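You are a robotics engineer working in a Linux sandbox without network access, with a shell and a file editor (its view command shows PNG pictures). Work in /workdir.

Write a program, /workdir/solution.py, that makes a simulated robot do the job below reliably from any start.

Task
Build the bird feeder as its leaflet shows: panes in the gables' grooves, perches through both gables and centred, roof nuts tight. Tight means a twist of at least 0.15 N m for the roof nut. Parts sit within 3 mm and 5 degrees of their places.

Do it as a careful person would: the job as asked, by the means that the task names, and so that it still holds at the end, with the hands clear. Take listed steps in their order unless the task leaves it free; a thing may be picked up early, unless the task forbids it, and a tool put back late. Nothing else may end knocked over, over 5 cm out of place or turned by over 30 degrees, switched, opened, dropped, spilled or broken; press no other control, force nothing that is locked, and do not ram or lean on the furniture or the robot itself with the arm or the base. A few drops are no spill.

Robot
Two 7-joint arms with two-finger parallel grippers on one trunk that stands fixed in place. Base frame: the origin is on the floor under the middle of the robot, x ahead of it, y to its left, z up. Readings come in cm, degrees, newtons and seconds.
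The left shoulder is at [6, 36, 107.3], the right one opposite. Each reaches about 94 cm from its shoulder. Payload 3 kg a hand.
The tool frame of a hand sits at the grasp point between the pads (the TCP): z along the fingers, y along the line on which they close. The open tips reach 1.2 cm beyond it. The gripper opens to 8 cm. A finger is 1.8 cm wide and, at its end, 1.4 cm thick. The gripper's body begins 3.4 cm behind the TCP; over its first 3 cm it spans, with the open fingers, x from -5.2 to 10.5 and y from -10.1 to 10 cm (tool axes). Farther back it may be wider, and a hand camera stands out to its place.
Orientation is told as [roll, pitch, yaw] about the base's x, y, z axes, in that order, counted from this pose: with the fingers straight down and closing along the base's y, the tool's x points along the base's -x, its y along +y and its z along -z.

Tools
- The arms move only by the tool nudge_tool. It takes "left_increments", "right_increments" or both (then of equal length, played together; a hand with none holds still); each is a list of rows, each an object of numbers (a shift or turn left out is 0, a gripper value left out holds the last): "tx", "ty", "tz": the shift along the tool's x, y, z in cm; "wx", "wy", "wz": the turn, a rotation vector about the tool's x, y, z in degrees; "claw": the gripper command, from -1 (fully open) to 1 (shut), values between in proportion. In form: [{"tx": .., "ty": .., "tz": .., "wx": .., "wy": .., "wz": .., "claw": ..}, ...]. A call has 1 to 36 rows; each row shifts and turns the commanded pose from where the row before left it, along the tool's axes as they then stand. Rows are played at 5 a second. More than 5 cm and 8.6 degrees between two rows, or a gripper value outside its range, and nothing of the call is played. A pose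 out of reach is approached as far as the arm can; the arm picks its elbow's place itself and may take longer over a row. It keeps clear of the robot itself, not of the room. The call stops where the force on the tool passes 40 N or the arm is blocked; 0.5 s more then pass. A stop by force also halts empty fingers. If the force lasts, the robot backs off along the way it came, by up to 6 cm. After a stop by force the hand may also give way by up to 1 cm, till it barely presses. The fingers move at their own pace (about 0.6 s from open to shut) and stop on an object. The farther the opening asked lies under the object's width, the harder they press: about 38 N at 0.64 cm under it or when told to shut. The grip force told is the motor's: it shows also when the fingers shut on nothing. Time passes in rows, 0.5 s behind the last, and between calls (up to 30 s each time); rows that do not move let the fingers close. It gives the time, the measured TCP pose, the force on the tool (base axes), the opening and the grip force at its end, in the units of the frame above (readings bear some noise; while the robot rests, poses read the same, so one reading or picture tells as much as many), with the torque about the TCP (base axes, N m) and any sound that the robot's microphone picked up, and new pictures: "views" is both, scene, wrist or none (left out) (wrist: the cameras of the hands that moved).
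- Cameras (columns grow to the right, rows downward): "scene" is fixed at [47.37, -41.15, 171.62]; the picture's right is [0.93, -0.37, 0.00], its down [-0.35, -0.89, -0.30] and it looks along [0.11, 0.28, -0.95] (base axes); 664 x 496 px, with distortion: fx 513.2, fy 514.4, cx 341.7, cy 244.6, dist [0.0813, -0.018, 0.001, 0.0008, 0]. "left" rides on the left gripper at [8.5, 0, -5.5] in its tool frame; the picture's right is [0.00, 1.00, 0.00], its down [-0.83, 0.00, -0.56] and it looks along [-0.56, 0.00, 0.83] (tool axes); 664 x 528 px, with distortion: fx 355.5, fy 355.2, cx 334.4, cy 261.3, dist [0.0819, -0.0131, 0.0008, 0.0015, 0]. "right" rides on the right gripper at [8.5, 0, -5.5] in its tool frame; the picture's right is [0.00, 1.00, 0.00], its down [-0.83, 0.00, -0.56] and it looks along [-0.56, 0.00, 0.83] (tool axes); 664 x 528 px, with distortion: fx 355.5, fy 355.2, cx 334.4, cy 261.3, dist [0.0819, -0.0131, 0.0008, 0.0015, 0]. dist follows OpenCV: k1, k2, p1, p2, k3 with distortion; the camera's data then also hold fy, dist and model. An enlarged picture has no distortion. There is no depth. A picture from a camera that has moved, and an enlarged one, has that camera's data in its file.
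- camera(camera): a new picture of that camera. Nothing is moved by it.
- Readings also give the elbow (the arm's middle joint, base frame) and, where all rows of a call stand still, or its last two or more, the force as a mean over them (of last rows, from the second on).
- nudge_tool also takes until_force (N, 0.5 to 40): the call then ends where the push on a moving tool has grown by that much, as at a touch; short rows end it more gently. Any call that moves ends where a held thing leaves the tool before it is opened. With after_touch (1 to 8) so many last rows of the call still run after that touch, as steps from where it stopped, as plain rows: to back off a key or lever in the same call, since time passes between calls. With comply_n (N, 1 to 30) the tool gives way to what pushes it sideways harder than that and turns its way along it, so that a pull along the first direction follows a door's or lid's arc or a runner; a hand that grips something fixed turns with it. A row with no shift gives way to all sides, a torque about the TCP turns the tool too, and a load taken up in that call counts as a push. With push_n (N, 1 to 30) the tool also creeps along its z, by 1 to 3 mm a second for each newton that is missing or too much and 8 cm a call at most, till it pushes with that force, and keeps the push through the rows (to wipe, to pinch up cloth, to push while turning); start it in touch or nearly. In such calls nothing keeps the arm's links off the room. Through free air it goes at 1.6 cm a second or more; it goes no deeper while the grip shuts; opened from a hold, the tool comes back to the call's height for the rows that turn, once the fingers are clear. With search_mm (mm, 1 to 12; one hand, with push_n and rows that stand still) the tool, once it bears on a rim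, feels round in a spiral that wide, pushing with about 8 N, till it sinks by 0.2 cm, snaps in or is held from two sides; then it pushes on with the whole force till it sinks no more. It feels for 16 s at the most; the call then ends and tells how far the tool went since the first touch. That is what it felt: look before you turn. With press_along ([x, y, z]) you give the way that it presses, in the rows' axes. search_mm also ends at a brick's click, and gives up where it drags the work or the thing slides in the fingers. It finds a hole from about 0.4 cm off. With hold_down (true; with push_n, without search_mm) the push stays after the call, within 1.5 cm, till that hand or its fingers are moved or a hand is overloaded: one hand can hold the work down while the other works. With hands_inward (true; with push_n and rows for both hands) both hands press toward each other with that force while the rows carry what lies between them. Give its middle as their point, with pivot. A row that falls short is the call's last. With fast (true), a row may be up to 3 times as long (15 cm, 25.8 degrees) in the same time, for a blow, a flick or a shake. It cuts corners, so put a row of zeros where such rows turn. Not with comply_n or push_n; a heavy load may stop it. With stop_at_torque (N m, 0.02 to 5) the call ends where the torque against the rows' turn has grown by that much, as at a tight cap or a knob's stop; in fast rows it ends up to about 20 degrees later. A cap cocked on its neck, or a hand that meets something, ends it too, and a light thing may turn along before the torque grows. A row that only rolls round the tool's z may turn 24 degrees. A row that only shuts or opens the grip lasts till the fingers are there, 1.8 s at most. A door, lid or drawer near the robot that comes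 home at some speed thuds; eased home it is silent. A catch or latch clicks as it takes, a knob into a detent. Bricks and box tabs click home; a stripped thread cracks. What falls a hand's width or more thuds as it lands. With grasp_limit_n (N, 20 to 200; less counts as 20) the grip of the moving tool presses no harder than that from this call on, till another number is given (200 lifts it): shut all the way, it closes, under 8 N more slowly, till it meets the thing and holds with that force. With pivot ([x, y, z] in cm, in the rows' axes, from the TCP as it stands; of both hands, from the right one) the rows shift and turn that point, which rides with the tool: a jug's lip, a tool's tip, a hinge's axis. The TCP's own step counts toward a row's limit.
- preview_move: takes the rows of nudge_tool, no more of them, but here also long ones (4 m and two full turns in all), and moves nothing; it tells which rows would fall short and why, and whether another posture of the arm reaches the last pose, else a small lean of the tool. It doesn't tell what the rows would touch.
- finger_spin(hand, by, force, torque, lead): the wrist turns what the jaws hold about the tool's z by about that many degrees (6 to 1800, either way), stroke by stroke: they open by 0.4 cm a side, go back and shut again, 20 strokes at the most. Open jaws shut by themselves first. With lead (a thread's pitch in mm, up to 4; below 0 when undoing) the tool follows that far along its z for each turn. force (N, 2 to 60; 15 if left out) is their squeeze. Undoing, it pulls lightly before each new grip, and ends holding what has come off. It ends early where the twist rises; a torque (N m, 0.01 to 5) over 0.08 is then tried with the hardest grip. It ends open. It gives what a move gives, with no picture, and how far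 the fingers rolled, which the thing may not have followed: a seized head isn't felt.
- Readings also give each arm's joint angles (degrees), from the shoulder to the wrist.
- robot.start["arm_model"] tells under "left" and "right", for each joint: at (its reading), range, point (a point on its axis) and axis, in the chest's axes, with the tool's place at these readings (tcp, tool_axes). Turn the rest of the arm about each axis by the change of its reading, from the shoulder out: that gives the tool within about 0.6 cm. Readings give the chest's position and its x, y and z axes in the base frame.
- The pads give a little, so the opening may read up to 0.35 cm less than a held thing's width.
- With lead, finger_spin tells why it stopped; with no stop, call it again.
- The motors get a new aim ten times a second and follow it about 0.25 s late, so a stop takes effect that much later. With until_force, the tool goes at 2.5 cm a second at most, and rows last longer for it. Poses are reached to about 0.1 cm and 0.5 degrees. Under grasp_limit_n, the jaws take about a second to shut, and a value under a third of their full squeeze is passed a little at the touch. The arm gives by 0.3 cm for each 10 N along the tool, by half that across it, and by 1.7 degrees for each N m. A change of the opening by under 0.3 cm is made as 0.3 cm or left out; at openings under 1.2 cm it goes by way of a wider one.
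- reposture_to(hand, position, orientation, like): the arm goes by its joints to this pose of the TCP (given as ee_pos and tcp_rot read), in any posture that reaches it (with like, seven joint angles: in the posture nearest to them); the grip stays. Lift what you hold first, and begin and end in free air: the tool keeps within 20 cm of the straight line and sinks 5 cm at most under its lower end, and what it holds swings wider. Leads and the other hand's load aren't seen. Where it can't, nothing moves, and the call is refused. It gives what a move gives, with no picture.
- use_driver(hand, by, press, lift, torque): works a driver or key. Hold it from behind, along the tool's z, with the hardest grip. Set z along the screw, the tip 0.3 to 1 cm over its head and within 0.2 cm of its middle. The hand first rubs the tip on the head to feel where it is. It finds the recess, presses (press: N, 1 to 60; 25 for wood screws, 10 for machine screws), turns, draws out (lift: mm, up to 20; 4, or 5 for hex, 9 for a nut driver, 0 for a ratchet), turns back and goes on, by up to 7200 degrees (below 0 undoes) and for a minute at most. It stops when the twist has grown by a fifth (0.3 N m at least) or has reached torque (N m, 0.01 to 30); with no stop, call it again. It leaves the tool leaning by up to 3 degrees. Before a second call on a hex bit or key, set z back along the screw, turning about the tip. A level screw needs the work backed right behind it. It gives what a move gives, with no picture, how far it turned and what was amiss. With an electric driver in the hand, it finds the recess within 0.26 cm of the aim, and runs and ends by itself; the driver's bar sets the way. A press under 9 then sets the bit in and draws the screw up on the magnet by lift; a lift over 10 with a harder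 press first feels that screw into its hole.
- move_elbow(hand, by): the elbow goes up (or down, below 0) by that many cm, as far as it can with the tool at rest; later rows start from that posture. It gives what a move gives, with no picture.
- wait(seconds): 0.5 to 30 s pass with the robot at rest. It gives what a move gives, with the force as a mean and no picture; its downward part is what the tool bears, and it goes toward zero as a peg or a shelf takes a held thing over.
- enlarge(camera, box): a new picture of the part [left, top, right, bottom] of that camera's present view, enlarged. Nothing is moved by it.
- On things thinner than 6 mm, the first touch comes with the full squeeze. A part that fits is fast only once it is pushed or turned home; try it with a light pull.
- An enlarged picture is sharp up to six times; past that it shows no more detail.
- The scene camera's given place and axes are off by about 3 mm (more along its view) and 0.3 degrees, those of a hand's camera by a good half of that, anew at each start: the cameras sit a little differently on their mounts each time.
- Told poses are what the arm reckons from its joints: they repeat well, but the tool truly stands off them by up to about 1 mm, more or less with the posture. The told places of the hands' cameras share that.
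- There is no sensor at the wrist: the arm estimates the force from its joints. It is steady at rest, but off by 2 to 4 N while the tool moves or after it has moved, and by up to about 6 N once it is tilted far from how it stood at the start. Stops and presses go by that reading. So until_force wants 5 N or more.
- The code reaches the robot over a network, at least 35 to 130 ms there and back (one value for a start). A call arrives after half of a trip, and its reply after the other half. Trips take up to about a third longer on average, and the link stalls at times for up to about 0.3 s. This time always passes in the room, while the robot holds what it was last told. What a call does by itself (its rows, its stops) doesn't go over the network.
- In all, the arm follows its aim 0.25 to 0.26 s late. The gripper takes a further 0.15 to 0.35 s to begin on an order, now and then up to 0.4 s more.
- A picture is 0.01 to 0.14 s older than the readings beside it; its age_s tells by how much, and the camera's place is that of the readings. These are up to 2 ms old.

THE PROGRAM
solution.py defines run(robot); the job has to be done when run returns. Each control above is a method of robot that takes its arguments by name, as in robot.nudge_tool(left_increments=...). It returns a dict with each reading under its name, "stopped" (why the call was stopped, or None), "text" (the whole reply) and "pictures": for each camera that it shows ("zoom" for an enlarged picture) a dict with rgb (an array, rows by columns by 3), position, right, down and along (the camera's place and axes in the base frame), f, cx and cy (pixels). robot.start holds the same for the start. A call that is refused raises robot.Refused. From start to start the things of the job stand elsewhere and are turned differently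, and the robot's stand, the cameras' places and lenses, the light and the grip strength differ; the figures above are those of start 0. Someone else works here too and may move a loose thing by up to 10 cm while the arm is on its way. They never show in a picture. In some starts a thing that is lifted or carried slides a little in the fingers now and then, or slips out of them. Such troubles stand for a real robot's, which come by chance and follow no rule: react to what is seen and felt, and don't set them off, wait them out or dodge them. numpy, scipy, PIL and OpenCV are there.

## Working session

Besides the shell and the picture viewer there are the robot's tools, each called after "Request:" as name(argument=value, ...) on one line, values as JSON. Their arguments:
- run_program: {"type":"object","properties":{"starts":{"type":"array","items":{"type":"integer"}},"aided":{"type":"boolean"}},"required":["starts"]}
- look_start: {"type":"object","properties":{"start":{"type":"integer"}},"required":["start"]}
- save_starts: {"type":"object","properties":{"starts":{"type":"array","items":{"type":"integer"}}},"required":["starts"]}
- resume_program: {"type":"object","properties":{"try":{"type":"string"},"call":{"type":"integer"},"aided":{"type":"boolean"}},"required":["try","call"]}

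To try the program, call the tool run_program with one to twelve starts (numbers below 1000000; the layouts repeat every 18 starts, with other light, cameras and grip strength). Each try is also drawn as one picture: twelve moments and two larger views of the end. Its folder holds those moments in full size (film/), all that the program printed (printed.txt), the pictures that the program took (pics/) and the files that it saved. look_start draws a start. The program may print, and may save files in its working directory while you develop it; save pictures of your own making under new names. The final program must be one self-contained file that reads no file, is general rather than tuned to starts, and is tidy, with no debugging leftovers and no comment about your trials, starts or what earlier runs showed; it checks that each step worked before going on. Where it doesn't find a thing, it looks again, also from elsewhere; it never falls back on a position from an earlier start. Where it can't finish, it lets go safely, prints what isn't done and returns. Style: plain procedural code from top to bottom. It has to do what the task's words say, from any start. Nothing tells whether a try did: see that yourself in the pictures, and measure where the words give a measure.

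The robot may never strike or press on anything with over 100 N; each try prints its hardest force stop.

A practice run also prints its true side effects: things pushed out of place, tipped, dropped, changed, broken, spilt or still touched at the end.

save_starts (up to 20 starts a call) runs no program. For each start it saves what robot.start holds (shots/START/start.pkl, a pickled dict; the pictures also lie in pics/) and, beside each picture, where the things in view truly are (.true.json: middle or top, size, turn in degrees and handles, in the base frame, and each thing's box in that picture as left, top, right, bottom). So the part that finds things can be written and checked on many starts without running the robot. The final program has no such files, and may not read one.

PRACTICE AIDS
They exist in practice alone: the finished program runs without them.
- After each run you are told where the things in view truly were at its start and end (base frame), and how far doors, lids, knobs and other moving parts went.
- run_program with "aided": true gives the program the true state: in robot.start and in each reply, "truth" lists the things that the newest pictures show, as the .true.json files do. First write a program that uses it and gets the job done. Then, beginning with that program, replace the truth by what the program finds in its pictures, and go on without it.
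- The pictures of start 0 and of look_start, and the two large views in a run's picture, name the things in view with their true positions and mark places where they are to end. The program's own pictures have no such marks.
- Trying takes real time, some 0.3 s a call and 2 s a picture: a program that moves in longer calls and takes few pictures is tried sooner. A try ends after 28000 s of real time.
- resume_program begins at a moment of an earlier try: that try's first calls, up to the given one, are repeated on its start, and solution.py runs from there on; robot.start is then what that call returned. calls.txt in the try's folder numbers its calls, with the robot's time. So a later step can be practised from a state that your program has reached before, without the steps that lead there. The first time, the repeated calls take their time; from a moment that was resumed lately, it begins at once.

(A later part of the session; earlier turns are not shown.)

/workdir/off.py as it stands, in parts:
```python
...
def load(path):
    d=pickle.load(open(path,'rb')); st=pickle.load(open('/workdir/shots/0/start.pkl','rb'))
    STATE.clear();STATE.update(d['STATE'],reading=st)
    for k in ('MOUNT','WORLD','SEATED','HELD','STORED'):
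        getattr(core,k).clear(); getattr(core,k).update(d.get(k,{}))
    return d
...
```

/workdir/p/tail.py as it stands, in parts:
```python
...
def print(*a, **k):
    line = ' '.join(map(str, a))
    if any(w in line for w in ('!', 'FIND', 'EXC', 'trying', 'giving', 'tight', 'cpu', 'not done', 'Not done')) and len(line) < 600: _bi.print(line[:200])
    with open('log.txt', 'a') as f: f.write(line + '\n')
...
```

```bash
cd /workdir && sed -n 1,330p p/40_job.py
```

```text
# ---------------------------------------------------------------- the parts, their grips and their seats

TRIES = 5
SLACK = 1.6             # how much wider than a part the jaws come to it
TIGHT = 0.15            # N m
PITCH, STROKE = 0.1, 110
BAR_TOP = 15.6
THREAD_START, THREAD_LENGTH = 0.36, 1.35    # below a rod's tip: where a nut takes, and where the shank begins
ON_TABLE = (0.4, 0.4, 0.06, 0.1, 0.1, 2.5)
IN_HAND = (0.3, 0.04, 0.3, 0.3, 3, 0.3)


def grips(width, places, leans=(0,), yaws=(0,)):
    """Grips as (the tool's pose in the part's frame, cost, width), from (x, z, cost), leans and yaws."""
    return [(frame((x, 0, z), (0, 0, yaw)) @ frame(turn=(0, lean, 0)) @ DOWN, cost + abs(lean) / 5, width)
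            for x, z, cost in places for lean in leans for yaw in yaws]


def seats(places, yaws=(0, 180)):
    return [[frame(place, (0, 0, yaw)) for yaw in yaws] for place in places]


# entry: how far before its seat a part first meets the feeder; short: how far before it the hand lets go;
# sinks: how much lower it comes to rest; spare: further grips that serve to move it out of the way
PARTS = {
    'floor': {'grips': grips(0.6, [(ROD_X, 14.3, 0)], (0, -15, 15), (90, 270)) + grips(0.6, [(ROD_X, 14.3, 1)], (0, -15, 15), (0, 180))},
    'ramp': {'entry': ROD_TOP - 2, 'short': 6.8, 'grips': grips(3.4, [(-1.45, 1.4, 0), (-1.45, 1.65, 1)]),
             'spare': grips(3.4, [(0, 1.4, 0), (-4, 1.4, 2), (4, 1.4, 2)], (0, -20, 20)), 'seats': seats([(0, 0, 2)])},
    'fence': {'entry': 1.2, 'short': 0, 'grips': grips(0.6, [(0, 3.8, 0), (0, 2.8, -1)]),
              'seats': seats([(0, 4.6, 0.8), (0, -4.6, 0.8)])},
    'gable': {'entry': 1.1, 'short': 0,
              'grips': [grip for s, yaw in ((1, 0), (-1, 180)) for grip in
                        grips(1.2, [(-3.9 * s, 9.2, 0)], (0, -10, -20, -30, -40, -50), (yaw,))
                        + grips(1.2, [(3.9 * s, 9.2, 1)], (0, 10, 20, 30, 40, 50), (yaw,))],
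              'seats': seats([(6.8, 0, 0.9)], (90,)) + seats([(-6.8, 0, 0.9)], (-90,))},
    'pane': {'entry': 7.6, 'short': 0, 'grips': grips(0.3, [(0, 6.4, 0)], (0, -10, 10, 20)),
             'seats': seats([(0, 2.6, 4.38), (0, -2.6, 4.38)])},
    'perch': {'entry': 16.9, 'short': 2.6, 'sinks': 0.08, 'grips': grips(0.9, [(8.3, 0, 0)], yaws=(0, 180)),
              'seats': [[frame((0, 6.4 * s, 3.78), (-roll * s, 0, 0)) @ HALF_TURN for roll in (4, 8, 14)] for s in (1, -1)]},
    'roof': {'entry': 3.8, 'short': 0, 'grips': grips(1.8, [(0, 5.3, 0)]), 'seats': seats([(0, 0, 9.6)])},
    'bar': {'entry': ROD_TOP - 14.8, 'short': 0, 'grips': grips(1.6, [(0, 1.38, 0)]),
            'spare': grips(2.8, [(0, 2.5, 3)], (0, -15, 15), (90,)), 'seats': seats([(0, 0, 14.8)])},
    'nut': {'entry': 0, 'short': 0, 'sinks': ROD_TOP - BAR_TOP, 'grips': grips(2.2, [(0, 1.9, 0)]),
            'spare': grips(2.2, [(0, 1.9, 1)], (-15, 15, -30, 30)),
            'seats': seats([(ROD_X, 0, ROD_TOP), (-ROD_X, 0, ROD_TOP)], (STROKE / 2,))},
}
STEPS = ['ramp', 'fence 1', 'fence 2', 'gable 1', 'gable 2', 'pane 1', 'pane 2', 'perch 1', 'perch 2', 'roof', 'bar',
         'nut 1', 'nut 2']
SMALL = ['bar', 'nut 1', 'nut 2']


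def part_of(name):
    return PARTS[kind_of(name)]


def feeder():
    return ['floor'] + list(riders('floor'))


def finished_feeder(site):
    """The poses of all parts of a feeder that stands at this site."""
    places = {f'{kind} {i}': seat[0] for kind, part in PARTS.items() for i, seat in enumerate(part.get('seats', ()), 7)}
    return {'floor 7': site, **{name: site @ seat for name, seat in places.items()}}


# ---------------------------------------------------------------- finding

def first_places():
    """The parts that come in the rack and on the rest, each with its holder and its pose there."""
    places = {name: ('rack', frame((x, 0, 0.68 if 'gable' in name else 0.6), (0, 0, 90))) for name, x in RACK_SLOTS.items()}
    return {**places, 'perch 1': ('rest', frame((0, 2.1, 1.61))), 'perch 2': ('rest', frame((0, -2.1, 1.61)))}


def riders(holder):
    """The parts that stand in or on a thing, with their poses in its frame."""
    stored = {name: place for name, (other, place) in STORED.items() if other == holder}
    return {**SEATED, **stored} if holder == 'floor' else stored


def groups():
    """What is to be seen on the table: each group maps names to poses in a frame on the table top."""
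    names = ['rack', 'rest', 'floor'] + sorted(STEPS, key=lambda name: name != 'roof')
    away = list(SEATED) + list(STORED) + [name for name, _ in HELD.values()]
    return [{name: frame((0, 0, 0.45 * (kind_of(name) == 'perch'))), **riders(name)} for name in names if name not in away]


def overview(places):
    """Pictures of the table from high above, one for each (hand, x, y)."""
    pictures = []
    for hand, x, y in places:
        if abs(reading(OTHER[hand], 'ee_pos')[1] - y) < 38:
            park(OTHER[hand])
        travel(hand, frame((x, y, 114), (0, 12, 0)) @ DOWN, opening=8, exactly=False)
        raise_elbow(hand)
        pictures.append(with_colours(snapshot(hand)))
    return pictures


def try_pose(group, pose, pictures):
    """Fits a group near a pose; gives the share of its edges that was found and the poses of all things."""
    start = {**WORLD, **{name: pose @ place for name, place in group.items()}}
    poses, found, _ = fit(pictures, [(list(group), pose, (0.5, 0.5, 0.03, 0.05, 0.05, 3))], start)
    return np.mean(sorted(found.values())[-6:]), poses


def still_there(group, pictures):
    """Whether the pictures show a group where it was last seen; its poses are brought up to date."""
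    last = WORLD.get(next(iter(group)))
    if last is None or abs(last[2, 3] - TABLE) > 1:
        return False
    share, poses = try_pose(group, frame((*last[:2, 3], TABLE), (0, 0, yaw_of(last))), pictures)
    if share > 0.52:
        WORLD.update(poses)
    return share > 0.52


def back_in_holder(name, pictures):
    """Whether a part that slipped from the fingers stands somewhere along its own slot again."""
    holder, place = first_places()[name]
    tries = [fit(pictures, [([name], pose, (0.6, 0.05, 0.05, 0.5, 0.3, 0.5))], {**WORLD, name: pose})
             for pose in WORLD[holder] @ place @ frame(np.outer(np.arange(-4, 4.1), (1, 0, 0)))]
    poses, found, _ = max(tries, key=lambda result: result[1][name])
    if found[name] > 0.6:
        WORLD[name] = poses[name]
        STORED[name] = holder, inv(WORLD[holder]) @ poses[name]
    return found[name] > 0.6


def find(group, pictures):
    """Looks for a group all over the table and notes its poses; tells whether it was found."""
    last = {name: WORLD.pop(name) for name in group if name in WORLD}
    name = next(iter(group))
    if name in first_places() and back_in_holder(name, pictures):
        return True
    best, result = 0, None
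    for colour, pose in likely_poses(group, pictures):
        pose = pose @ HALF_TURN if name == 'floor' and pose[0, 0] < 0 else pose
        if colour > 0.25 and all(apart(pose, other)[0] > 1.5 for other in WORLD.values()):
            share, poses = try_pose(group, pose, pictures)
            if share > 0.6 and share * (0.5 + colour) > best:
                best, result = share * (0.5 + colour), poses
    WORLD.update(result or last)
    return result is not None


OVERVIEWS = [[('left', 60, 8), ('right', 60, -36)], [('right', 64, -16)], [('left', 52, -4), ('right', 66, -46)]]


def survey():
    """Checks that everything lies where it was last seen, and looks for what does not."""
    missing, seen = [group for group in groups() if not HELD or 'floor' in group], []
    for places in OVERVIEWS:
        if missing:
            pictures = overview(places)
            seen += pictures
            if 'top' not in STATE:
                map_table(pictures)
            missing = [group for group in missing if not still_there(group, pictures)]
            missing = [group for group in missing if not find(group, pictures)]
            missing = [group for group in missing if list(group) not in (['rack'], ['rest'])]
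    if missing:
        raise Trouble('not found: ' + ', '.join(next(iter(group)) for group in missing))
    if not HELD:
        map_clutter(seen)


def refine(hand, names, spread=ON_TABLE):
    """Corrects the pose of a group of things from a new picture; tells whether it is still there."""
    poses, found, _ = fit([snapshot(hand, corners_of(names), (0.02, 0.04))], [(names, WORLD[names[0]], spread)])
    if max(found.values()) > 0.5:
        WORLD.update(poses)
    return max(found.values()) > 0.5


def calibrate(hand):
    """Finds how the hand's camera sits on its mount by looking at the floor with the wrist turned four ways."""
    park(OTHER[hand])
    centre, pictures = WORLD['floor'][:3, 3], []
    bearing = posture(hand, raised(WORLD['floor'], 20) @ DOWN)[1]
    for twist, aside in ((85, 3), (-5, -3), (-95, 3), (-185, -3)):
        pose = frame(centre + (0, 0, 20.5), (0, 0, bearing + SIDE[hand] * twist)) @ frame((-2, aside, 0)) @ DOWN
        travel(hand, within_reach(hand, pose), opening=8)
        pictures.append(dict(snapshot(hand, corners_of(['floor'])), station=hand))
    poses, found, offsets = fit(pictures, [(feeder(), WORLD['floor'], (0.5, 0.5, 0.04, 0.08, 0.08, 3))],
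                                reaches=(0.7, 0.5, 0.35, 0.25, 0.18, 0.12, 0.08, 0.08))
    if found['floor'] < 0.6:
        raise Trouble('the floor is not where it was put')
    WORLD.update(poses)
    MOUNT[hand] = offsets[hand]


# ---------------------------------------------------------------- planning

def turns_of(name):
    """The turns about the vertical that leave a thing as it is."""
    return frame(turn=np.outer({'gable': [0], 'nut': range(0, 360, 20)}.get(kind_of(name), [0, 180]), (0, 0, 1)))


def plan(name, goals, approach=(0, 0, 12), short=0, spare=False):
    """The best way to take a thing to one of the goal poses, or None if there is none.

    At the edge of reach the jaws may come tilted by a few degrees; the thing then tilts as they shut.
    """
    tilts = (0,) if kind_of(name) in ('floor', 'nut') else (0, -2.5, 2.5, -5, 5) + (-7.5, 7.5) * (name not in STORED)
    options = []
    for grip, cost, width in part_of(name)['grips'] + (part_of(name)['spare'] if spare else []):
        starts = [(WORLD[name] @ turn @ frame(turn=(tilt, 0, 0)) @ grip, cost + 2 * abs(tilt),
                   width + SLACK + 2 * abs(np.radians(tilt)) * grip[2, 3]) for turn in turns_of(name) for tilt in tilts]
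        ends = shifted(np.array(goals), short * unit(np.array(approach))) @ grip
        for hand in HANDS:
            there = strain(hand, np.array([start[0] for start in starts])) + [start[1] for start in starts]
            back = strain(hand, ends) + strain(hand, shifted(ends, approach) if approach[2] < 1 else ends)
            options += [{'cost': there[i] + back[j] + abs(starts[i][0][1, 3] - 36 * SIDE[hand]) / 40, 'hand': hand, 'goal': j,
                         'grip': grip, 'width': width, 'opening': starts[i][2], 'start': starts[i][0], 'end': ends[j]}
                        for i in np.nonzero(there < np.inf)[0] for j in np.nonzero(back < np.inf)[0]]
    here, elsewhere, rooms, best = obstacles(), obstacles([name]), {}, {'cost': np.inf}
    for option in sorted(options, key=lambda option: option['cost']):
        for pose, *rest in ((option['end'], option['width'] + SLACK, elsewhere, approach), (option['start'], option['opening'], here)):
            if option['cost'] < best['cost']:
                if pose.tobytes() not in rooms:
                    rooms[pose.tobytes()] = clearance(pose, *rest)
                option['cost'] += 6 * max(0.7 - rooms[pose.tobytes()], 0) if rooms[pose.tobytes()] > 0.12 else np.inf
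        best = min(best, option, key=lambda option: option['cost'])
    return dict(best, take=inv(WORLD[name]) @ best['start']) if best['cost'] < np.inf else None


def movable(name):
    return plan(name, WORLD[name] @ turns_of(name), spare=True) is not None


def room_map(points):
    """For each cell of the table the distance to the nearest of the points, seen from above."""
    free = np.ones(GRID.shape[:2], np.uint8)
    cells = np.clip(np.rint((points[:, :2] - GRID[0, 0, :2]) / CELL).astype(int), 0, np.array(free.shape) - 1)
    free[tuple(cells.T)] = 0
    return cv2.distanceTransform(cv2.erode(free, np.ones((2, 2))), cv2.DIST_L2, 5) * CELL


def least(room, poses, points):
    """The least value of a map of the table under the points, for each of many poses."""
    return lookup(room, ((carry(poses, points)[..., :2] - GRID[0, 0, :2]) / CELL)[..., ::-1]).min(axis=-1)


def patch(x0, x1, y0, y1, z=0.0):
    return np.array([(x, y, z) for x in np.linspace(x0, x1, int(x1 - x0) + 2) for y in np.linspace(y0, y1, int(y1 - y0) + 2)])


def in_the_way(name, sites):
    return least(room_map(carry(WORLD[name], shape_of(name)['cloud'])), sites, patch(-8.5, 8.5, -5.7, 5.7)) < 1.2


def choose_site():
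    """Where to build: pointing at the robot, so that the perches go in from the front, and in both arms' reach."""
    cells = GRID[::2, ::2][STATE['rim'][::2, ::2] > 8]
    sites = np.concatenate([frame(cells, (0, 0, yaw)) for yaw in (0, -8, 8, -16, 16)])
    sites = sites[least(STATE['rim'], sites, patch(-8.5, 8.5, -5.7, 5.7)) > 1.2]
    points = obstacles(['floor', 'ramp'] + SMALL)
    fixed = room_map(points)
    room = np.minimum(least(fixed, sites, patch(-9.5, 9.5, -7.5, 7.5)), least(fixed, sites, patch(-28, -9, -8, 8)) + 2)
    tall = room_map(points[points[:, 2] > TABLE + 7.7])
    room = np.minimum(room, least(tall, sites, patch(-3.5, 3.5, -15, 15)) + 0.5)
    cost = np.where(room > 0.7, np.maximum(4 - room, 0) ** 2, np.inf) + np.abs(np.degrees(sites[:, 1, 0])) / 6
    for hand in HANDS:
        for place in ((6.8, 3.9 * SIDE[hand], 10), (0, -4.6 * SIDE[hand], 5), (4.4, 0, 18)):
            cost += np.maximum(posture(hand, sites @ frame(place) @ DOWN)[0] - 67.5, 0) ** 2
    for name in SMALL + ['ramp']:
        cost[in_the_way(name, sites)] += (6 if name == 'ramp' else 1) if movable(name) else np.inf
    if not np.isfinite(cost).any():
        raise Trouble('there is no room to build')
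    return sites[np.argmin(cost)]


def fit_for_later(name, pose, site):
    """Whether a small part that lies at this pose is out of the way and can be taken once the feeder stands."""
    local = carry(inv(site) @ pose, shape_of(name)['cloud'])
    if np.any((np.abs(local[:, 1]) < 9) & (local[:, 0] < 11) & ((local[:, 0] > -11) | (local[:, 2] > 2.2))):
        return False
    later = {other: place for other, place in WORLD.items() if other in SMALL + ['rack', 'rest'] and other != name}
    points = obstacles(poses={**later, **finished_feeder(site)})
    grip, _, width = part_of(name)['grips'][0]
    return any(min(strain(hand, take) for hand in HANDS) < 4 and clearance(take, width + SLACK, points) > 0.9
               for take in pose @ turns_of(name) @ grip)


def free_spots(name, site):
    """Free places for a small part outside the floor's site, the roomiest near by first."""
    cells = GRID[::2, ::2][STATE['rim'][::2, ::2] > 1.5]
    yaws = (0,) if kind_of(name) == 'nut' else (0, 45, 90, 135)
    spots = np.concatenate([frame(cells, (0, 0, yaw)) for yaw in yaws])
    size = np.abs(shape_of(name)['corners']).max(axis=0)
    points = np.vstack([obstacles([name]), carry(site, patch(-9.5, 9.5, -7.5, 7.5))])
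    room = np.minimum(least(room_map(points), spots, patch(-size[0], size[0], -size[1], size[1])),
                      least(STATE['rim'], spots, patch(-size[0], size[0], -size[1], size[1])))
    cost = np.maximum(3.5 - room, 0) ** 2 + np.linalg.norm(spots[:, :3, 3] - site[:3, 3], axis=1) / 12
    return spots[[i for i in np.argsort(cost) if room[i] > 1.0]]


# ---------------------------------------------------------------- taking and putting down

def holding(hand):
    return abs(reading(hand, 'finger_gap') - STATE['width']) < min(0.25, 0.57 * STATE['width'])


def take(name, choice):
    """Looks at the thing from close above, grips it and lifts it a little."""
    hand, STATE['width'] = choice['hand'], choice['width']
    park(OTHER[hand])
    travel(hand, within_reach(hand, raised(WORLD[name] @ choice['take'], 7)), opening=choice['opening'])
    if not refine(hand, feeder() if name == 'floor' else [name]):
        raise Trouble(f'the {kind_of(name)} is not where it was')
    goal = WORLD[name] @ choice['take']
    if glide(hand, raised(goal, 2.4)) or play(hand, list(frame(np.outer(np.linspace(2.2, 0, 9), (0, 0, 1))) @ goal), until_force=9):
        glide(hand, raised(goal, 7))
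        raise Trouble(f'the hand met something on its way to the {kind_of(name)}')
    settle(hand, goal, tolerance=0.08)
    set_opening(hand, 0)
    HELD[hand] = name, inv(choice['grip'])
    if not holding(hand):
        raise Trouble(f'the {kind_of(name)} is not in the hand')
    STORED.pop(name, None)
    glide(hand, within_reach(hand, raised(tool(hand), 3)), 0.6)
    if not holding(hand):
        raise Trouble(f'the {kind_of(name)} slipped out of the hand')


def let_go(hand, slack=SLACK):
    set_opening(hand, STATE['width'] + slack)
    HELD.pop(hand, None)
```

```bash
cd /workdir && sed -n 330,800p p/40_job.py
```

```text
def finish_errand():
    """Does with the held thing what it was taken for."""
    action, hand, goal = STATE['errand']
    park(OTHER[hand])
    action(hand, goal)


def put_down(hand, pose):
    """Sets what the hand holds down on the table and withdraws."""
    name, grip = HELD[hand]
    goal = pose @ inv(grip)
    travel(hand, raised(goal, 2))
    play(hand, list(frame(np.outer(np.arange(1.8, -0.15, -0.15), (0, 0, 1))) @ goal), until_force=7)
    let_go(hand)
    WORLD[name] = pose
    glide(hand, within_reach(hand, raised(goal, 7)))
    if not refine(hand, [name]):
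        raise Trouble(f'the {kind_of(name)} is not where it was put')


def move_aside(name, site, for_good):
    """Puts a small part out of the way, if possible for good: until its own step. Tells whether it did."""
    spots = free_spots(name, site) if movable(name) else []
    for lasting in (True, False)[name == 'ramp':2 - for_good]:
        tried = []
        for spot in spots:
            if len(tried) < 150 and all(max(apart(spot, other)) > 1.9 for other in tried):
                tried.append(spot)
                goals = spot @ turns_of(name)
                choice = (not lasting or fit_for_later(name, spot, site)) and plan(name, goals, spare=True)
                if choice:
                    STATE['errand'] = put_down, choice['hand'], goals[choice['goal']]
                    take(name, choice)
                    finish_errand()
                    return True
    return False


def set_up_floor():
    """Clears the building site and stands the floor on it."""
    site = choose_site()
    for name in SMALL + ['ramp']:
        if in_the_way(name, site) and not move_aside(name, site, False):
            raise Trouble(f'there is no place for the {kind_of(name)}')
    choice = plan('floor', [site, site @ HALF_TURN])
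    if not choice:
        raise Trouble('the floor is out of reach')
    if apart(WORLD['floor'], site)[0] > 1.5 or abs(wrap(2 * yaw_of(inv(site) @ WORLD['floor']))) > 10:
        STATE['errand'] = put_down, choice['hand'], site @ HALF_TURN if choice['goal'] else site
        take('floor', choice)
        finish_errand()
    if WORLD['floor'][0, 0] < 0:
        WORLD['floor'] = WORLD['floor'] @ HALF_TURN


# ---------------------------------------------------------------- assembling

def side_view(hand, names, steep=False):
    """A picture of the things by a hand that stands off to its own side of the feeder."""
    points = corners_of(names)
    bearing, elevation, distance = (120, 55, 48) if steep else (95, 30, 42)
    pose = viewpoint((points.min(axis=0) + points.max(axis=0)) / 2, SIDE[hand] * bearing, elevation, distance)
    if apart(tool(hand), pose)[0] > 4:
        travel(hand, pose, opening=8, exactly=False)
    return snapshot(hand, points)


def measure(hand):
    """Measures the held part and the feeder against each other."""
    name = HELD[hand][0]
    pictures = [snapshot(hand, corners_of([name] + feeder()), (0.02, 0.04))]
    for steep in (True, False) if kind_of(name) in ('perch', 'roof') else (False,):
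        pictures.append(side_view(OTHER[hand], [name] + feeder(), steep))
    poses, found, _ = fit(pictures, [([name], tool(hand), IN_HAND), (feeder(), WORLD['floor'], ON_TABLE)])
    if min(found[name], found['floor']) < 0.45:
        raise Trouble(f'the {kind_of(name)} and the feeder are not where they should be')
    WORLD.update(poses)
    HELD[hand] = name, inv(tool(hand)) @ poses[name]


def way_out(name):
    """The direction in which a part leaves its seat."""
    return -WORLD['floor'][:3, 0] if kind_of(name) == 'perch' else np.array([0, 0, 1.0])


def before_seat(hand, seat, distance):
    """The tool's pose that holds its part at this distance before the seat."""
    name, grip = HELD[hand]
    return shifted(WORLD['floor'] @ seat, distance * way_out(name)) @ inv(grip)


def line_up(hand, seat):
    name = HELD[hand][0]
    hover = part_of(name)['entry'] + 0.7
    travel(hand, before_seat(hand, seat, hover + 0.5))
    for _ in range(3):
        measure(hand)
        distance, angle = apart(tool(hand), before_seat(hand, seat, hover + 0.5))
        if distance < 0.3 and angle < 1.5:
            break
        settle(hand, before_seat(hand, seat, hover + 0.5), 0.4 * way_out(name))
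    settle(hand, before_seat(hand, seat, hover - 0.3), 0.4 * way_out(name))


def slide_home(hand, seat):
    """Slides the part in until it bears; gives the distance that is left."""
    name = HELD[hand][0]
    entry, short = part_of(name)['entry'], part_of(name)['short']
    step = entry - THREAD_LENGTH if kind_of(name) in ('ramp', 'roof', 'bar') else np.inf
    left, end, poses = entry + 0.4, short or -0.25, []
    while left > end:
        circle = np.zeros(3)
        if abs(left - step) < 0.16:     # small circles ease the holes over the step below the rods' threads
            left, angle = left - 0.006, 0.7 * len(poses)
            circle = (0.09 + 0.03 * np.sin(angle / 2.5)) * np.array([np.cos(angle), np.sin(angle), 0])
        else:
            left -= 0.14 if left > entry - 1.4 or left < end + 0.9 else 0.45
        poses.append(shifted(before_seat(hand, seat, max(left, end)), circle))
    play(hand, poses, until_force=8)
    return (tool(hand)[:3, 3] - before_seat(hand, seat, short)[:3, 3]) @ way_out(name)


def off_seat(name):
    """How far a part lies off its seat, in the seat's axes, as both hands' cameras see it from the sides."""
    pictures = [side_view(hand, feeder()) for hand in sorted(HANDS, key=lambda h: reading(h, 'ee_pos')[2])]
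    others = [other for other in feeder() if other != name]
    WORLD.update(fit(pictures, [(feeder(), WORLD['floor'], (0.5, 0.5, 0.06, 0.1, 0.1, 6))])[0])
    spread = (0.6, 0.05, 0.05, 0.1, 0.3, 0.3) if kind_of(name) == 'perch' else (0.15, 0.05, 0.3, 1, 1, 0.5)
    poses, found, _ = fit(pictures, [([name], WORLD[name], spread), (others, WORLD['floor'], np.divide(ON_TABLE, 4))])
    if min(found[name], found['floor']) < 0.35:
        raise Trouble(f'the {kind_of(name)} is not seen in its seat')
    return inv(poses['floor'] @ SEATED[name]) @ poses[name]


def centre_perch(hand, name, behind):
    """Pushes the end of a perch that lies in both gables with the shut fingertips."""
    push = WORLD['floor'] @ SEATED[name] @ frame((10.54, 0, 0.54), (0, 8, 0)) @ DOWN @ STATE['perch turn']
    out = way_out(name)
    if apart(tool(hand), push)[0] > 8:
        travel(hand, shifted(push, (behind + 2) * out), opening=0)
    glide(hand, shifted(push, (behind + 0.6) * out), 0.8)
    set_opening(hand, 0)
    play(hand, [shifted(push, d * out) for d in np.linspace(behind + 0.4, 0, 16)] + [push], until_force=9)
    glide(hand, shifted(push, 3 * out), 0.8)


def roll(hand, angle, step=22, **options):
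    """Turns the hand about its fingers, clockwise as seen from above; tells whether it was stopped."""
    count = int(abs(angle) / step) + 1
    rows = [{'wz': float(angle / count)}] * count
    return bool(call('nudge_tool', **{f'{hand}_increments': rows}, **options)['stopped'])


def grip_anew(hand, pose):
    """Opens the fingers a little, turns back to the pose and shuts them on the nut again."""
    let_go(hand, 0.8)
    roll(hand, wrap(lean_and_yaw(tool(hand))[1] - lean_and_yaw(pose)[1]))
    play(hand, [pose] * 2)
    set_opening(hand, 0)
    if not holding(hand):
        raise Trouble('the nut is not on its rod')


def upright(pose):
    return frame(pose[:3, 3], (0, 0, lean_and_yaw(pose)[1])) @ DOWN


def screw_on(hand, seat):
    """Runs the nut down most of its thread in strokes that keep the fingers off the hanger's loop."""
    play(hand, [before_seat(hand, seat, -depth) for depth in np.arange(0.28, 0.56, 0.04)], until_force=5)
    top = upright(before_seat(hand, seat, -THREAD_START))
    for stroke in range(16):
        if stroke:
            grip_anew(hand, raised(top, -PITCH * stroke * STROKE / 360))
        roll(hand, STROKE, stop_at_torque=0.45)


def tighten(name):
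    """Turns a nut until trial twists keep meeting more than the tight torque.

    The other hand stands its fingertips against the eave that would swing toward it.
    """
    grip, _, STATE['width'] = PARTS['nut']['grips'][0]
    hand = 'right' if SEATED[name][0, 3] > 0 else 'left'
    helper, side, tight = OTHER[hand], -SIDE[hand], 0
    stop = WORLD['floor'] @ frame((-8 * side, 8.55 * side, 11.15), (-45 * side, 0, 0)) @ frame(turn=(0, 0, -90 * side)) @ DOWN
    park(hand)
    travel(helper, stop @ frame((0, 0, -3)), opening=0.8)
    glide(helper, stop, 0.6, until_force=6)
    travel(hand, raised(WORLD[name] @ grip, 5), opening=STATE['width'] + SLACK)
    if not refine(hand, feeder()):
        raise Trouble('the feeder is not where it was')
    pose = upright(WORLD[name] @ grip)
    if glide(hand, pose, 0.8, until_force=9):
        raise Trouble('the hand met something on its way to the nut')
    for _ in range(24):
        grip_anew(hand, pose)
        tight = tight + 1 if roll(hand, 10, 8, stop_at_torque=TIGHT + 0.02) else max(tight - 2, 0)
        roll(hand, 30 if tight > 1 else STROKE - 10, 8 if tight else 22, stop_at_torque=0.45)
        if tight == 5:
            break
    let_go(hand)
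    glide(hand, raised(tool(hand), 5), 1.5)
    glide(helper, stop @ frame((0, 0, -8)))
    if tight < 5:
        raise Trouble('the nut does not get tight')


def insert(hand, seat):
    """Brings the held part into its seat and lets go of it."""
    name = HELD[hand][0]
    part = part_of(name)
    for _ in range(4):
        line_up(hand, seat)
        left = slide_home(hand, seat)
        if not holding(hand):
            raise Trouble(f'the {kind_of(name)} slipped out of the hand')
        if left < 0.17:
            break
        glide(hand, before_seat(hand, seat, part['entry'] + 1.2), 0.8)
    else:
        raise Trouble(f'the {kind_of(name)} does not go in')
    if kind_of(name) == 'nut':
        screw_on(hand, seat)
    let_go(hand)
    SEATED[name] = raised(seat, -part.get('sinks', 0))
    WORLD[name] = WORLD['floor'] @ SEATED[name]
    if kind_of(name) == 'perch':
        STATE['perch turn'] = HALF_TURN if tool(hand)[0, 0] < 0 else frame()
        glide(hand, shifted(tool(hand), 2.8 * way_out(name)), 0.8)
        centre_perch(hand, name, part['short'])
    else:
        glide(hand, within_reach(hand, raised(tool(hand), max(TABLE + 21 - reading(hand, 'ee_pos')[2], 4))), 1.5)


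def fetch(name):
    """Takes a part with a grip that suits one of its free seats, and brings it there."""
    part = part_of(name)
    free = [seat for variants in part['seats'] for seat in variants
            if all(apart(seat, other)[0] > 2 or kind_of(taken) != kind_of(name) for taken, other in SEATED.items())]
    choice = plan(name, [WORLD['floor'] @ seat for seat in free], approach=way_out(name) * max(part['entry'], 12), short=part['short'])
    if not choice:
        if 'spare' in part:
            move_aside(name, WORLD['floor'], name != 'ramp')
        raise Trouble(f'the {kind_of(name)} cannot be taken to its place from where it was')
    STATE['errand'] = insert, choice['hand'], free[choice['goal']]
    take(name, choice)
    finish_errand()


def check_seat(name):
    """Looks whether a part sits in its place; a perch that does not is pushed on, another part is to be taken out."""
    offset = off_seat(name)
    distance, angle = apart(frame(), offset)
    if distance < 0.25 and (angle < 4 or kind_of(name) in ('perch', 'nut')):
        return
    if kind_of(name) == 'perch':
        park(OTHER[STATE['errand'][1]])
        centre_perch(STATE['errand'][1], name, max(offset[0, 3], 0))
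    elif kind_of(name) != 'nut':
        STORED[name] = 'floor', SEATED.pop(name) @ offset
    raise Trouble(f'the {kind_of(name)} is {distance * 10:.0f} mm and {angle:.0f} degrees off its place')


def install(name):
    if name not in SEATED:
        for small in SMALL if 'ramp' in SEATED else ():
            if small not in feeder() + [name] and not fit_for_later(small, WORLD[small], WORLD['floor']):
                move_aside(small, WORLD['floor'], True)
        fetch(name)
    if kind_of(name) == 'nut':
        tighten(name)
    check_seat(name)


def recover():
    """Opens the hands that hold nothing, or nothing any more."""
    for hand in HANDS:
        if hand in HELD and not holding(hand):
            WORLD.pop(HELD.pop(hand)[0])
        if hand not in HELD and reading(hand, 'finger_gap') < 7:
            set_opening(hand, min(reading(hand, 'finger_gap') + 1.2, 8))


def do(step, *arguments):
    """Does a step after a look over the table; after trouble it looks again and tries once more."""
    for tries_left in range(TRIES - 1, -1, -1):
        try:
            survey()
            if HELD:
                finish_errand()
            return step(*arguments)
        except (Trouble, STATE['robot'].Refused) as trouble:
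            print(f'{trouble}' + '; trying again' * bool(tries_left))
            recover()
    raise Trouble('giving up')


def calibrate_both():
    for hand in HANDS:
        calibrate(hand)


def withdraw():
    """Puts down what is still in a hand, in its holder or on a free spot, and takes both hands away."""
    for hand, (name, _) in list(HELD.items()):
        try:
            if name in first_places():
                holder, place = first_places()[name]
                spots = [WORLD[holder] @ place]
            else:
                spots = free_spots(name, WORLD['floor'])[:200]
            poses = [spot @ turn for spot in spots for turn in (frame(), HALF_TURN)]
            put_down(hand, min(poses, key=lambda pose: strain(hand, pose @ inv(HELD[hand][1]))))
        except (Trouble, STATE['robot'].Refused) as trouble:
            print(trouble)
    for hand in HANDS:
        park(hand)


def assemble(steps):
    for index, name in enumerate(steps):
        try:
            do(install, name)
        except Trouble:
            return steps[index:]
    return []


def run(robot):
    STATE.update(robot=robot, reading=dict(robot.start))
    STATE['clutter'] = np.array([(x, y, 91) for x in range(46, 92, 2) for y in range(-70, 30, 2)])
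    STORED.update(first_places())
    try:
        do(set_up_floor)
        do(calibrate_both)
        left_over = assemble(STEPS)
    except Trouble:
        left_over = STEPS
    withdraw()
    print('Not done: ' + ', '.join(left_over) if left_over else 'The feeder is built.')
```

```bash
cd /workdir && ls runs/026_start71 runs/026_start71/* | head -80; cat runs/026_start71/log.txt | cut -c1-260; ls runs
```

```text
runs/026_start71/calls.txt
runs/026_start71/film.png
runs/026_start71/fit001.jpg
runs/026_start71/fit001.pkl
runs/026_start71/fit002.jpg
runs/026_start71/fit002.pkl
runs/026_start71/fit003.jpg
runs/026_start71/fit003.pkl
runs/026_start71/fit004.jpg
runs/026_start71/fit004.pkl
runs/026_start71/fit005.jpg
runs/026_start71/fit005.pkl
runs/026_start71/fit006.jpg
runs/026_start71/fit006.pkl
runs/026_start71/fit007.jpg
runs/026_start71/fit007.pkl
runs/026_start71/fit008.jpg
runs/026_start71/fit008.pkl
runs/026_start71/fit009.jpg
runs/026_start71/fit009.pkl
runs/026_start71/fit010.jpg
runs/026_start71/fit010.pkl
runs/026_start71/fit011.jpg
runs/026_start71/fit011.pkl
runs/026_start71/fit012.jpg
runs/026_start71/fit012.pkl
runs/026_start71/fit013.jpg
runs/026_start71/fit013.pkl
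runs/026_start71/fit014.jpg
runs/026_start71/fit014.pkl
runs/026_start71/fit015.jpg
runs/026_start71/fit015.pkl
runs/026_start71/log.txt
runs/026_start71/printed.txt
runs/026_start71/solution.py
runs/026_start71/state_nut1.pkl
runs/026_start71/state_nut2.pkl

runs/026_start71:
calls.txt
film
film.png
fit001.jpg
fit001.pkl
fit002.jpg
fit002.pkl
fit003.jpg
fit003.pkl
fit004.jpg
fit004.pkl
fit005.jpg
fit005.pkl
fit006.jpg
fit006.pkl
fit007.jpg
fit007.pkl
fit008.jpg
fit008.pkl
fit009.jpg
fit009.pkl
fit010.jpg
fit010.pkl
fit011.jpg
fit011.pkl
fit012.jpg
fit012.pkl
fit013.jpg
fit013.pkl
fit014.jpg
fit014.pkl
fit015.jpg
fit015.pkl
log.txt
pics
printed.txt
solution.py
state_nut1.pkl
state_nut2.pkl

runs/026_start71/film:
[1005s c387] == nut 1
[1014s c391] take nut 1 right cost 0.3 grip [0.  0.  1.9] lean/yaw [ 0. -0.  0.] 80.0 stretch/q7 [ 50.4 -68.2]
[1026s c394]   fit1 nut 1 q0.90 d[0.03 0.11 0.02] [ 0.01 -0.    0.01] sway 0.01/0.00
[1038s c401]   took nut 1 gap 2.05 38.6
[1046s c405]   fit2 nut 1 q0.88 d[ 0.05  0.01 -0.04] [-0.01 -0.54 -0.  ] | floor q0.82 d[-0.03  0.07 -0.02] [ 0.03 -0.08  0.11] sway 0.00/0.01 0.07/0.19
[1055s c409]   slid: left -0.15 F [0.7, 1.6, 2.4] off [ 0.05 -0.05 -0.15] q [  8.  31.  17.  98. -12.  53. -26.] pred -33
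[1185s c493]   fit3 floor q0.37 d[ 0.02  0.23 -0.02] [-0.01  0.01 -0.27] sway 0.01/0.00
the nut is not on its rod; trying again
[1289s c558]   fit4 floor q0.23 d[-0.07  0.04 -0.04] [0.05 0.01 0.19] sway 0.01/0.01
the nut is not on its rod; trying again
[1360s c599]   fit5 floor q0.30 d[-0.05  0.06 -0.04] [ 0.03 -0.    0.21] sway 0.02/0.00
the nut is not on its rod; trying again
[1425s c634]   fit6 floor q0.23 d[-0.06  0.03 -0.04] [0.02 0.02 0.3 ] sway 0.01/0.00
[1471s c668]   tight ----------------.-.-.-.-TST-T-TSTST-T-T-TST-TSTST-TST-TS
[1478s c672]   fit7 floor q0.83 d[-1.1  -0.56  0.02] [  0.1   -0.09 -14.48] sway 0.10/0.24 0.04/0.08
[1478s c672]   fit8 nut 1 q0.79 d[-0.02 -0.   -0.01] [ 0.37 -0.15 -0.  ] | floor q0.83 d[-0.02  0.    0.  ] [ 0.   -0.01  0.  ] sway 0.09/0.23 0.07/0.10
[1478s c672]   seat nut 1 [-0.01 -0.02 -0.02] [ 0.37 -0.15 -0.01]
[1478s c672] == nut 2
[1490s c676] take nut 2 right cost 0.3 grip [0.  0.  1.9] lean/yaw [ 0. -0.  0.] 120.0 stretch/q7 [  58.1 -110.1]
[1501s c679]   fit9 nut 2 q0.92 d[0.11 0.13 0.01] [ 0.    0.   -0.03] sway 0.00/0.00
[1512s c685]   took nut 2 gap 2.09 39.0
[1523s c689]   fit10 nut 2 q0.85 d[-0.04  0.   -0.03] [-0.   -0.85  0.  ] | floor q0.85 d[ 0.02  0.13 -0.02] [ 0.09 -0.07  0.25] sway 0.01/0.05 0.07/0.44
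[1530s c692]   slid: left -0.21 F [1.2, 1.3, -0.9] off [ 0.05  0.03 -0.21] q [ 15.  13.  15. 126.  -5.  43.  16.] pred 12
[1667s c776]   fit11 floor q0.00 d[ 0.03 -0.13 -0.01] [-0.    0.04 -1.19] sway 0.00/0.01
the nut is not on its rod; trying again
[1778s c847]   fit12 floor q0.00 d[ 0.63  0.1  -0.02] [ 0.05 -0.02 -0.1 ] sway 0.01/0.01
the nut is not on its rod; trying again
[1861s c900]   fit13 floor q0.00 d[-0.01  0.05 -0.02] [ 0.05 -0.04 -0.15] sway 0.01/0.01
[1903s c934]   tight ----------------T-.-.-.-.STST-TS.ST-T-TST-.ST-TSTSTSTSTS
[1910s c938]   fit14 floor q0.85 d[0.33 0.04 0.02] [-0.02 -0.1  -4.31] sway 0.07/0.22 0.08/0.25
[1910s c938]   fit15 nut 2 q0.81 d[ 0.01  0.02 -0.01] [ 0.59 -0.28  0.  ] | floor q0.85 d[ 0.04 -0.03  0.  ] [-0. -0.  0.] sway 0.09/0.22 0.05/0.26
[1910s c938]   seat nut 2 [ 0.01  0.07 -0.01] [ 0.59 -0.28 -0.  ]
Not done []
shares {'rack': [0.98, 0.98, 0.97, 0.97, 0.98, 0.97, 0.97], 'rest': [0.83, 0.84, 0.85, 0.85, 0.85, 0.86, 0.82], 'floor': [0.78, 0.85, 0.83, 0.84, 0.84, 0.57, 0.77], 'nut': [0.9, 0.9, 0.93, 0.94, 0.96, 0.88]}
cpu 45 end [1920s c940]
002_start4
003_start1
004_start1
005_start1
006_start1
007_start1
008_start18
008_start19
008_start20
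008_start21
008_start22
008_start23
008_start24
008_start25
008_start26
009_start18
010_start19
011_start19
012_start19
013_start19
014_start19
015_start19
016_start19
017_start19
018_start19
019_start37
020_start37
021_start38
021_start39
021_start41
021_start42
022_start40
022_start47
022_start52
022_start53
023_start40
023_start47
023_start52
023_start53
024_start58
024_start65
024_start70
024_start71
025_start71
026_start71
```

```bash
cd /workdir && ls runs/026_start71/film; sed -n 488,562p runs/026_start71/calls.txt | cut -c1-220; cat runs/026_start71/printed.txt | tail -30
```

```text
00_0s.png
01_71s.png
02_132s.png
03_195s.png
04_314s.png
05_439s.png
06_690s.png
07_952s.png
08_1176s.png
09_1373s.png
10_1690s.png
11_1920s.png
488 1171.5 s nudge_tool
489 1175.9 s nudge_tool
490 1178.5 s nudge_tool
491 1180.9 s nudge_tool
492 1185.3 s nudge_tool
493 1185.4 s enlarge
494 1189.4 s nudge_tool
495 1190.4 s nudge_tool
496 1191.2 s nudge_tool
497 1192.1 s nudge_tool
498 1193.3 s nudge_tool
499 1194.3 s nudge_tool
500 1196.0 s nudge_tool
501 1197.6 s nudge_tool
502 1199.4 s nudge_tool
503 1200.4 s nudge_tool
504 1201.5 s nudge_tool
505 1202.5 s nudge_tool
506 1205.3 s nudge_tool
507 1207.5 s nudge_tool
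508 1209.3 s nudge_tool
509 1210.3 s nudge_tool
510 1211.5 s nudge_tool
511 1212.5 s nudge_tool
512 1214.1 s nudge_tool
513 1215.1 s nudge_tool
514 1216.9 s nudge_tool
515 1217.9 s nudge_tool
516 1219.1 s nudge_tool
517 1220.0 s nudge_tool
518 1222.5 s nudge_tool
519 1223.6 s nudge_tool
520 1225.4 s nudge_tool
521 1226.4 s nudge_tool
522 1227.6 s nudge_tool
523 1228.5 s nudge_tool
524 1230.0 s nudge_tool
525 1231.0 s nudge_tool
526 1231.8 s nudge_tool
527 1232.8 s nudge_tool
528 1234.0 s nudge_tool
529 1234.8 s nudge_tool
530 1236.2 s nudge_tool
531 1237.2 s nudge_tool
532 1238.2 s nudge_tool
533 1239.2 s nudge_tool
534 1240.3 s nudge_tool
535 1241.2 s nudge_tool
536 1243.0 s nudge_tool
537 1245.3 s nudge_tool
538 1246.3 s nudge_tool
539 1247.3 s nudge_tool
540 1248.5 s nudge_tool
541 1249.3 s nudge_tool
542 1251.3 s nudge_tool
543 1252.5 s nudge_tool
544 1253.5 s nudge_tool
545 1254.5 s nudge_tool
546 1255.9 s nudge_tool
547 1256.9 s nudge_tool
548 1257.9 s nudge_tool
549 1262.9 s nudge_tool
550 1267.9 s nudge_tool
551 1268.0 s enlarge
552 1270.9 s nudge_tool
553 1270.9 s enlarge
554 1278.0 s nudge_tool
555 1282.8 s nudge_tool
556 1285.2 s nudge_tool
557 1289.4 s nudge_tool
558 1289.5 s enlarge
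559 1294.0 s nudge_tool
560 1295.2 s nudge_tool
561 1296.0 s nudge_tool
562 1297.0 s nudge_tool
the nut is not on its rod; trying again
the nut is not on its rod; trying again
the nut is not on its rod; trying again
[1471s c668]   tight ----------------.-.-.-.-TST-T-TSTST-T-T-TST-TSTST-TST-TS
the nut is not on its rod; trying again
the nut is not on its rod; trying again
[1903s c934]   tight ----------------T-.-.-.-.STST-TS.ST-T-TST-.ST-TSTSTSTSTS
Not done []
cpu 45 end [1920s c940]
```

View /workdir/runs/026_start71/film.png

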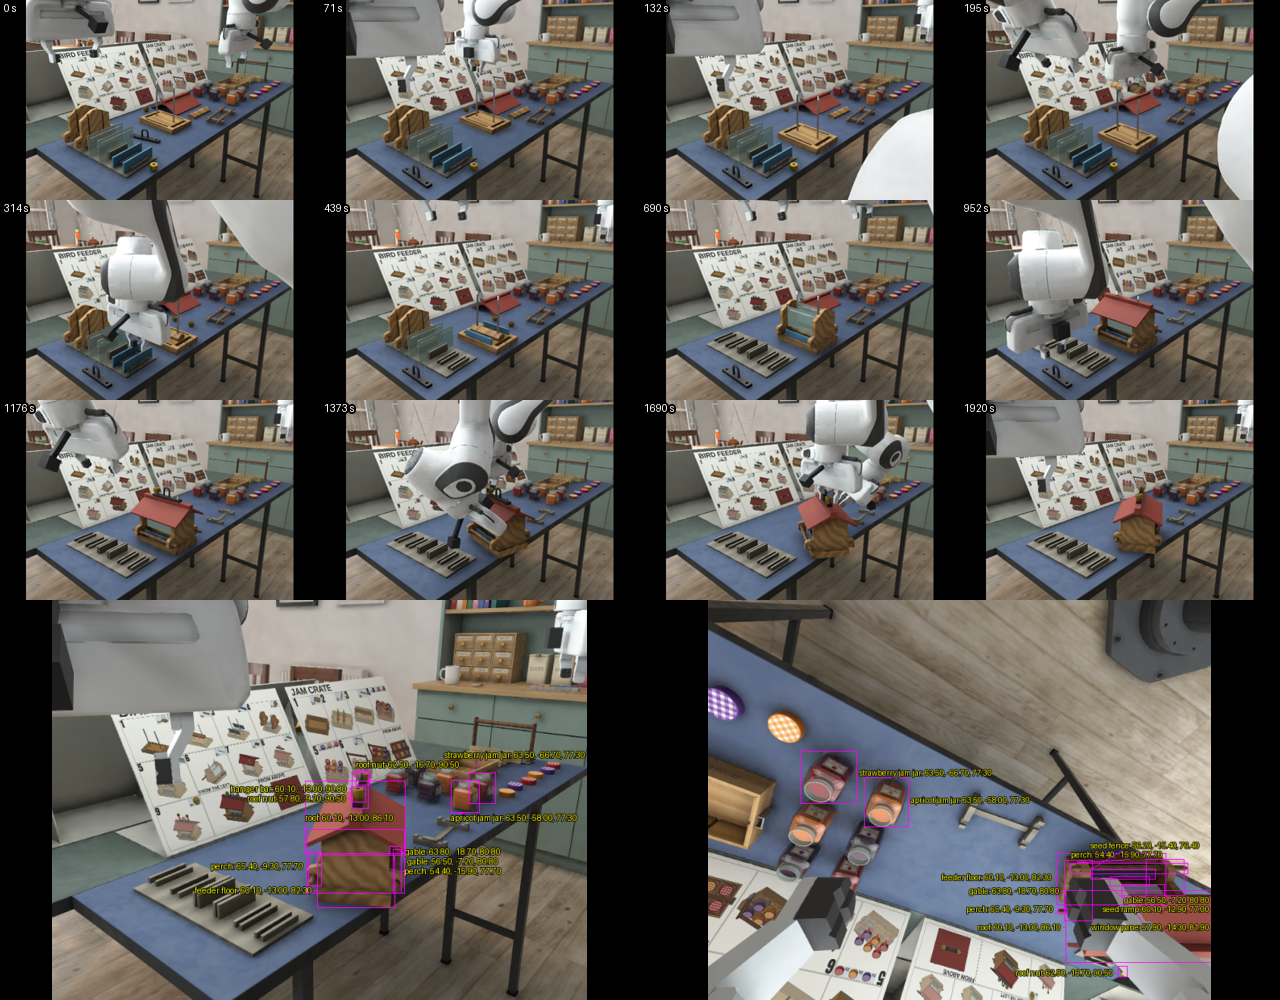

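```bash
cd /workdir/runs/026_start71 && python -c "
import cv2,numpy as np
a=[cv2.imread(f) for f in ['film/09_1373s.png','film/10_1690s.png','fit003.jpg','fit004.jpg','fit005.jpg','fit006.jpg']]
print([x.shape for x in a])
a=[cv2.resize(x,(640,500)) for x in a]
cv2.imwrite('/tmp/a.png',np.vstack([np.hstack(a[:3]),np.hstack(a[3:])]))"
python - <<'E'
import pickle,glob,numpy as np
for i in range(2,16):
    p,b,st=pickle.load(open(f'/workdir/runs/026_start71/fit{i:03d}.pkl','rb'))
    f=st['floor'];print(i,f[:3,3].round(2),np.degrees(np.arctan2(f[1,0],f[0,0])).round(1))
E
```

```text
[(400, 640, 3), (400, 640, 3), (528, 664, 3), (528, 664, 3), (528, 664, 3), (528, 664, 3)]
2 [63.   -9.87 73.99] 0.6
3 [62.97 -9.79 73.98] 0.7
4 [ 61.46 -10.35  73.99] -5.6
5 [ 60.01 -10.98  73.99] -14.3
6 [ 58.57 -11.36  73.99] -24.1
7 [ 58.53 -11.31  73.96] -23.8
8 [ 57.3  -11.38  73.98] -38.3
9 [ 57.25 -11.5   74.  ] -38.2
10 [ 57.25 -11.5   74.  ] -38.2
11 [ 57.34 -11.41  73.98] -37.9
12 [ 58.64 -11.98  74.  ] -45.3
13 [ 59.92 -12.65  74.  ] -53.0
14 [ 59.95 -12.61  73.98] -53.1
15 [ 60.18 -12.85  74.01] -57.4
```

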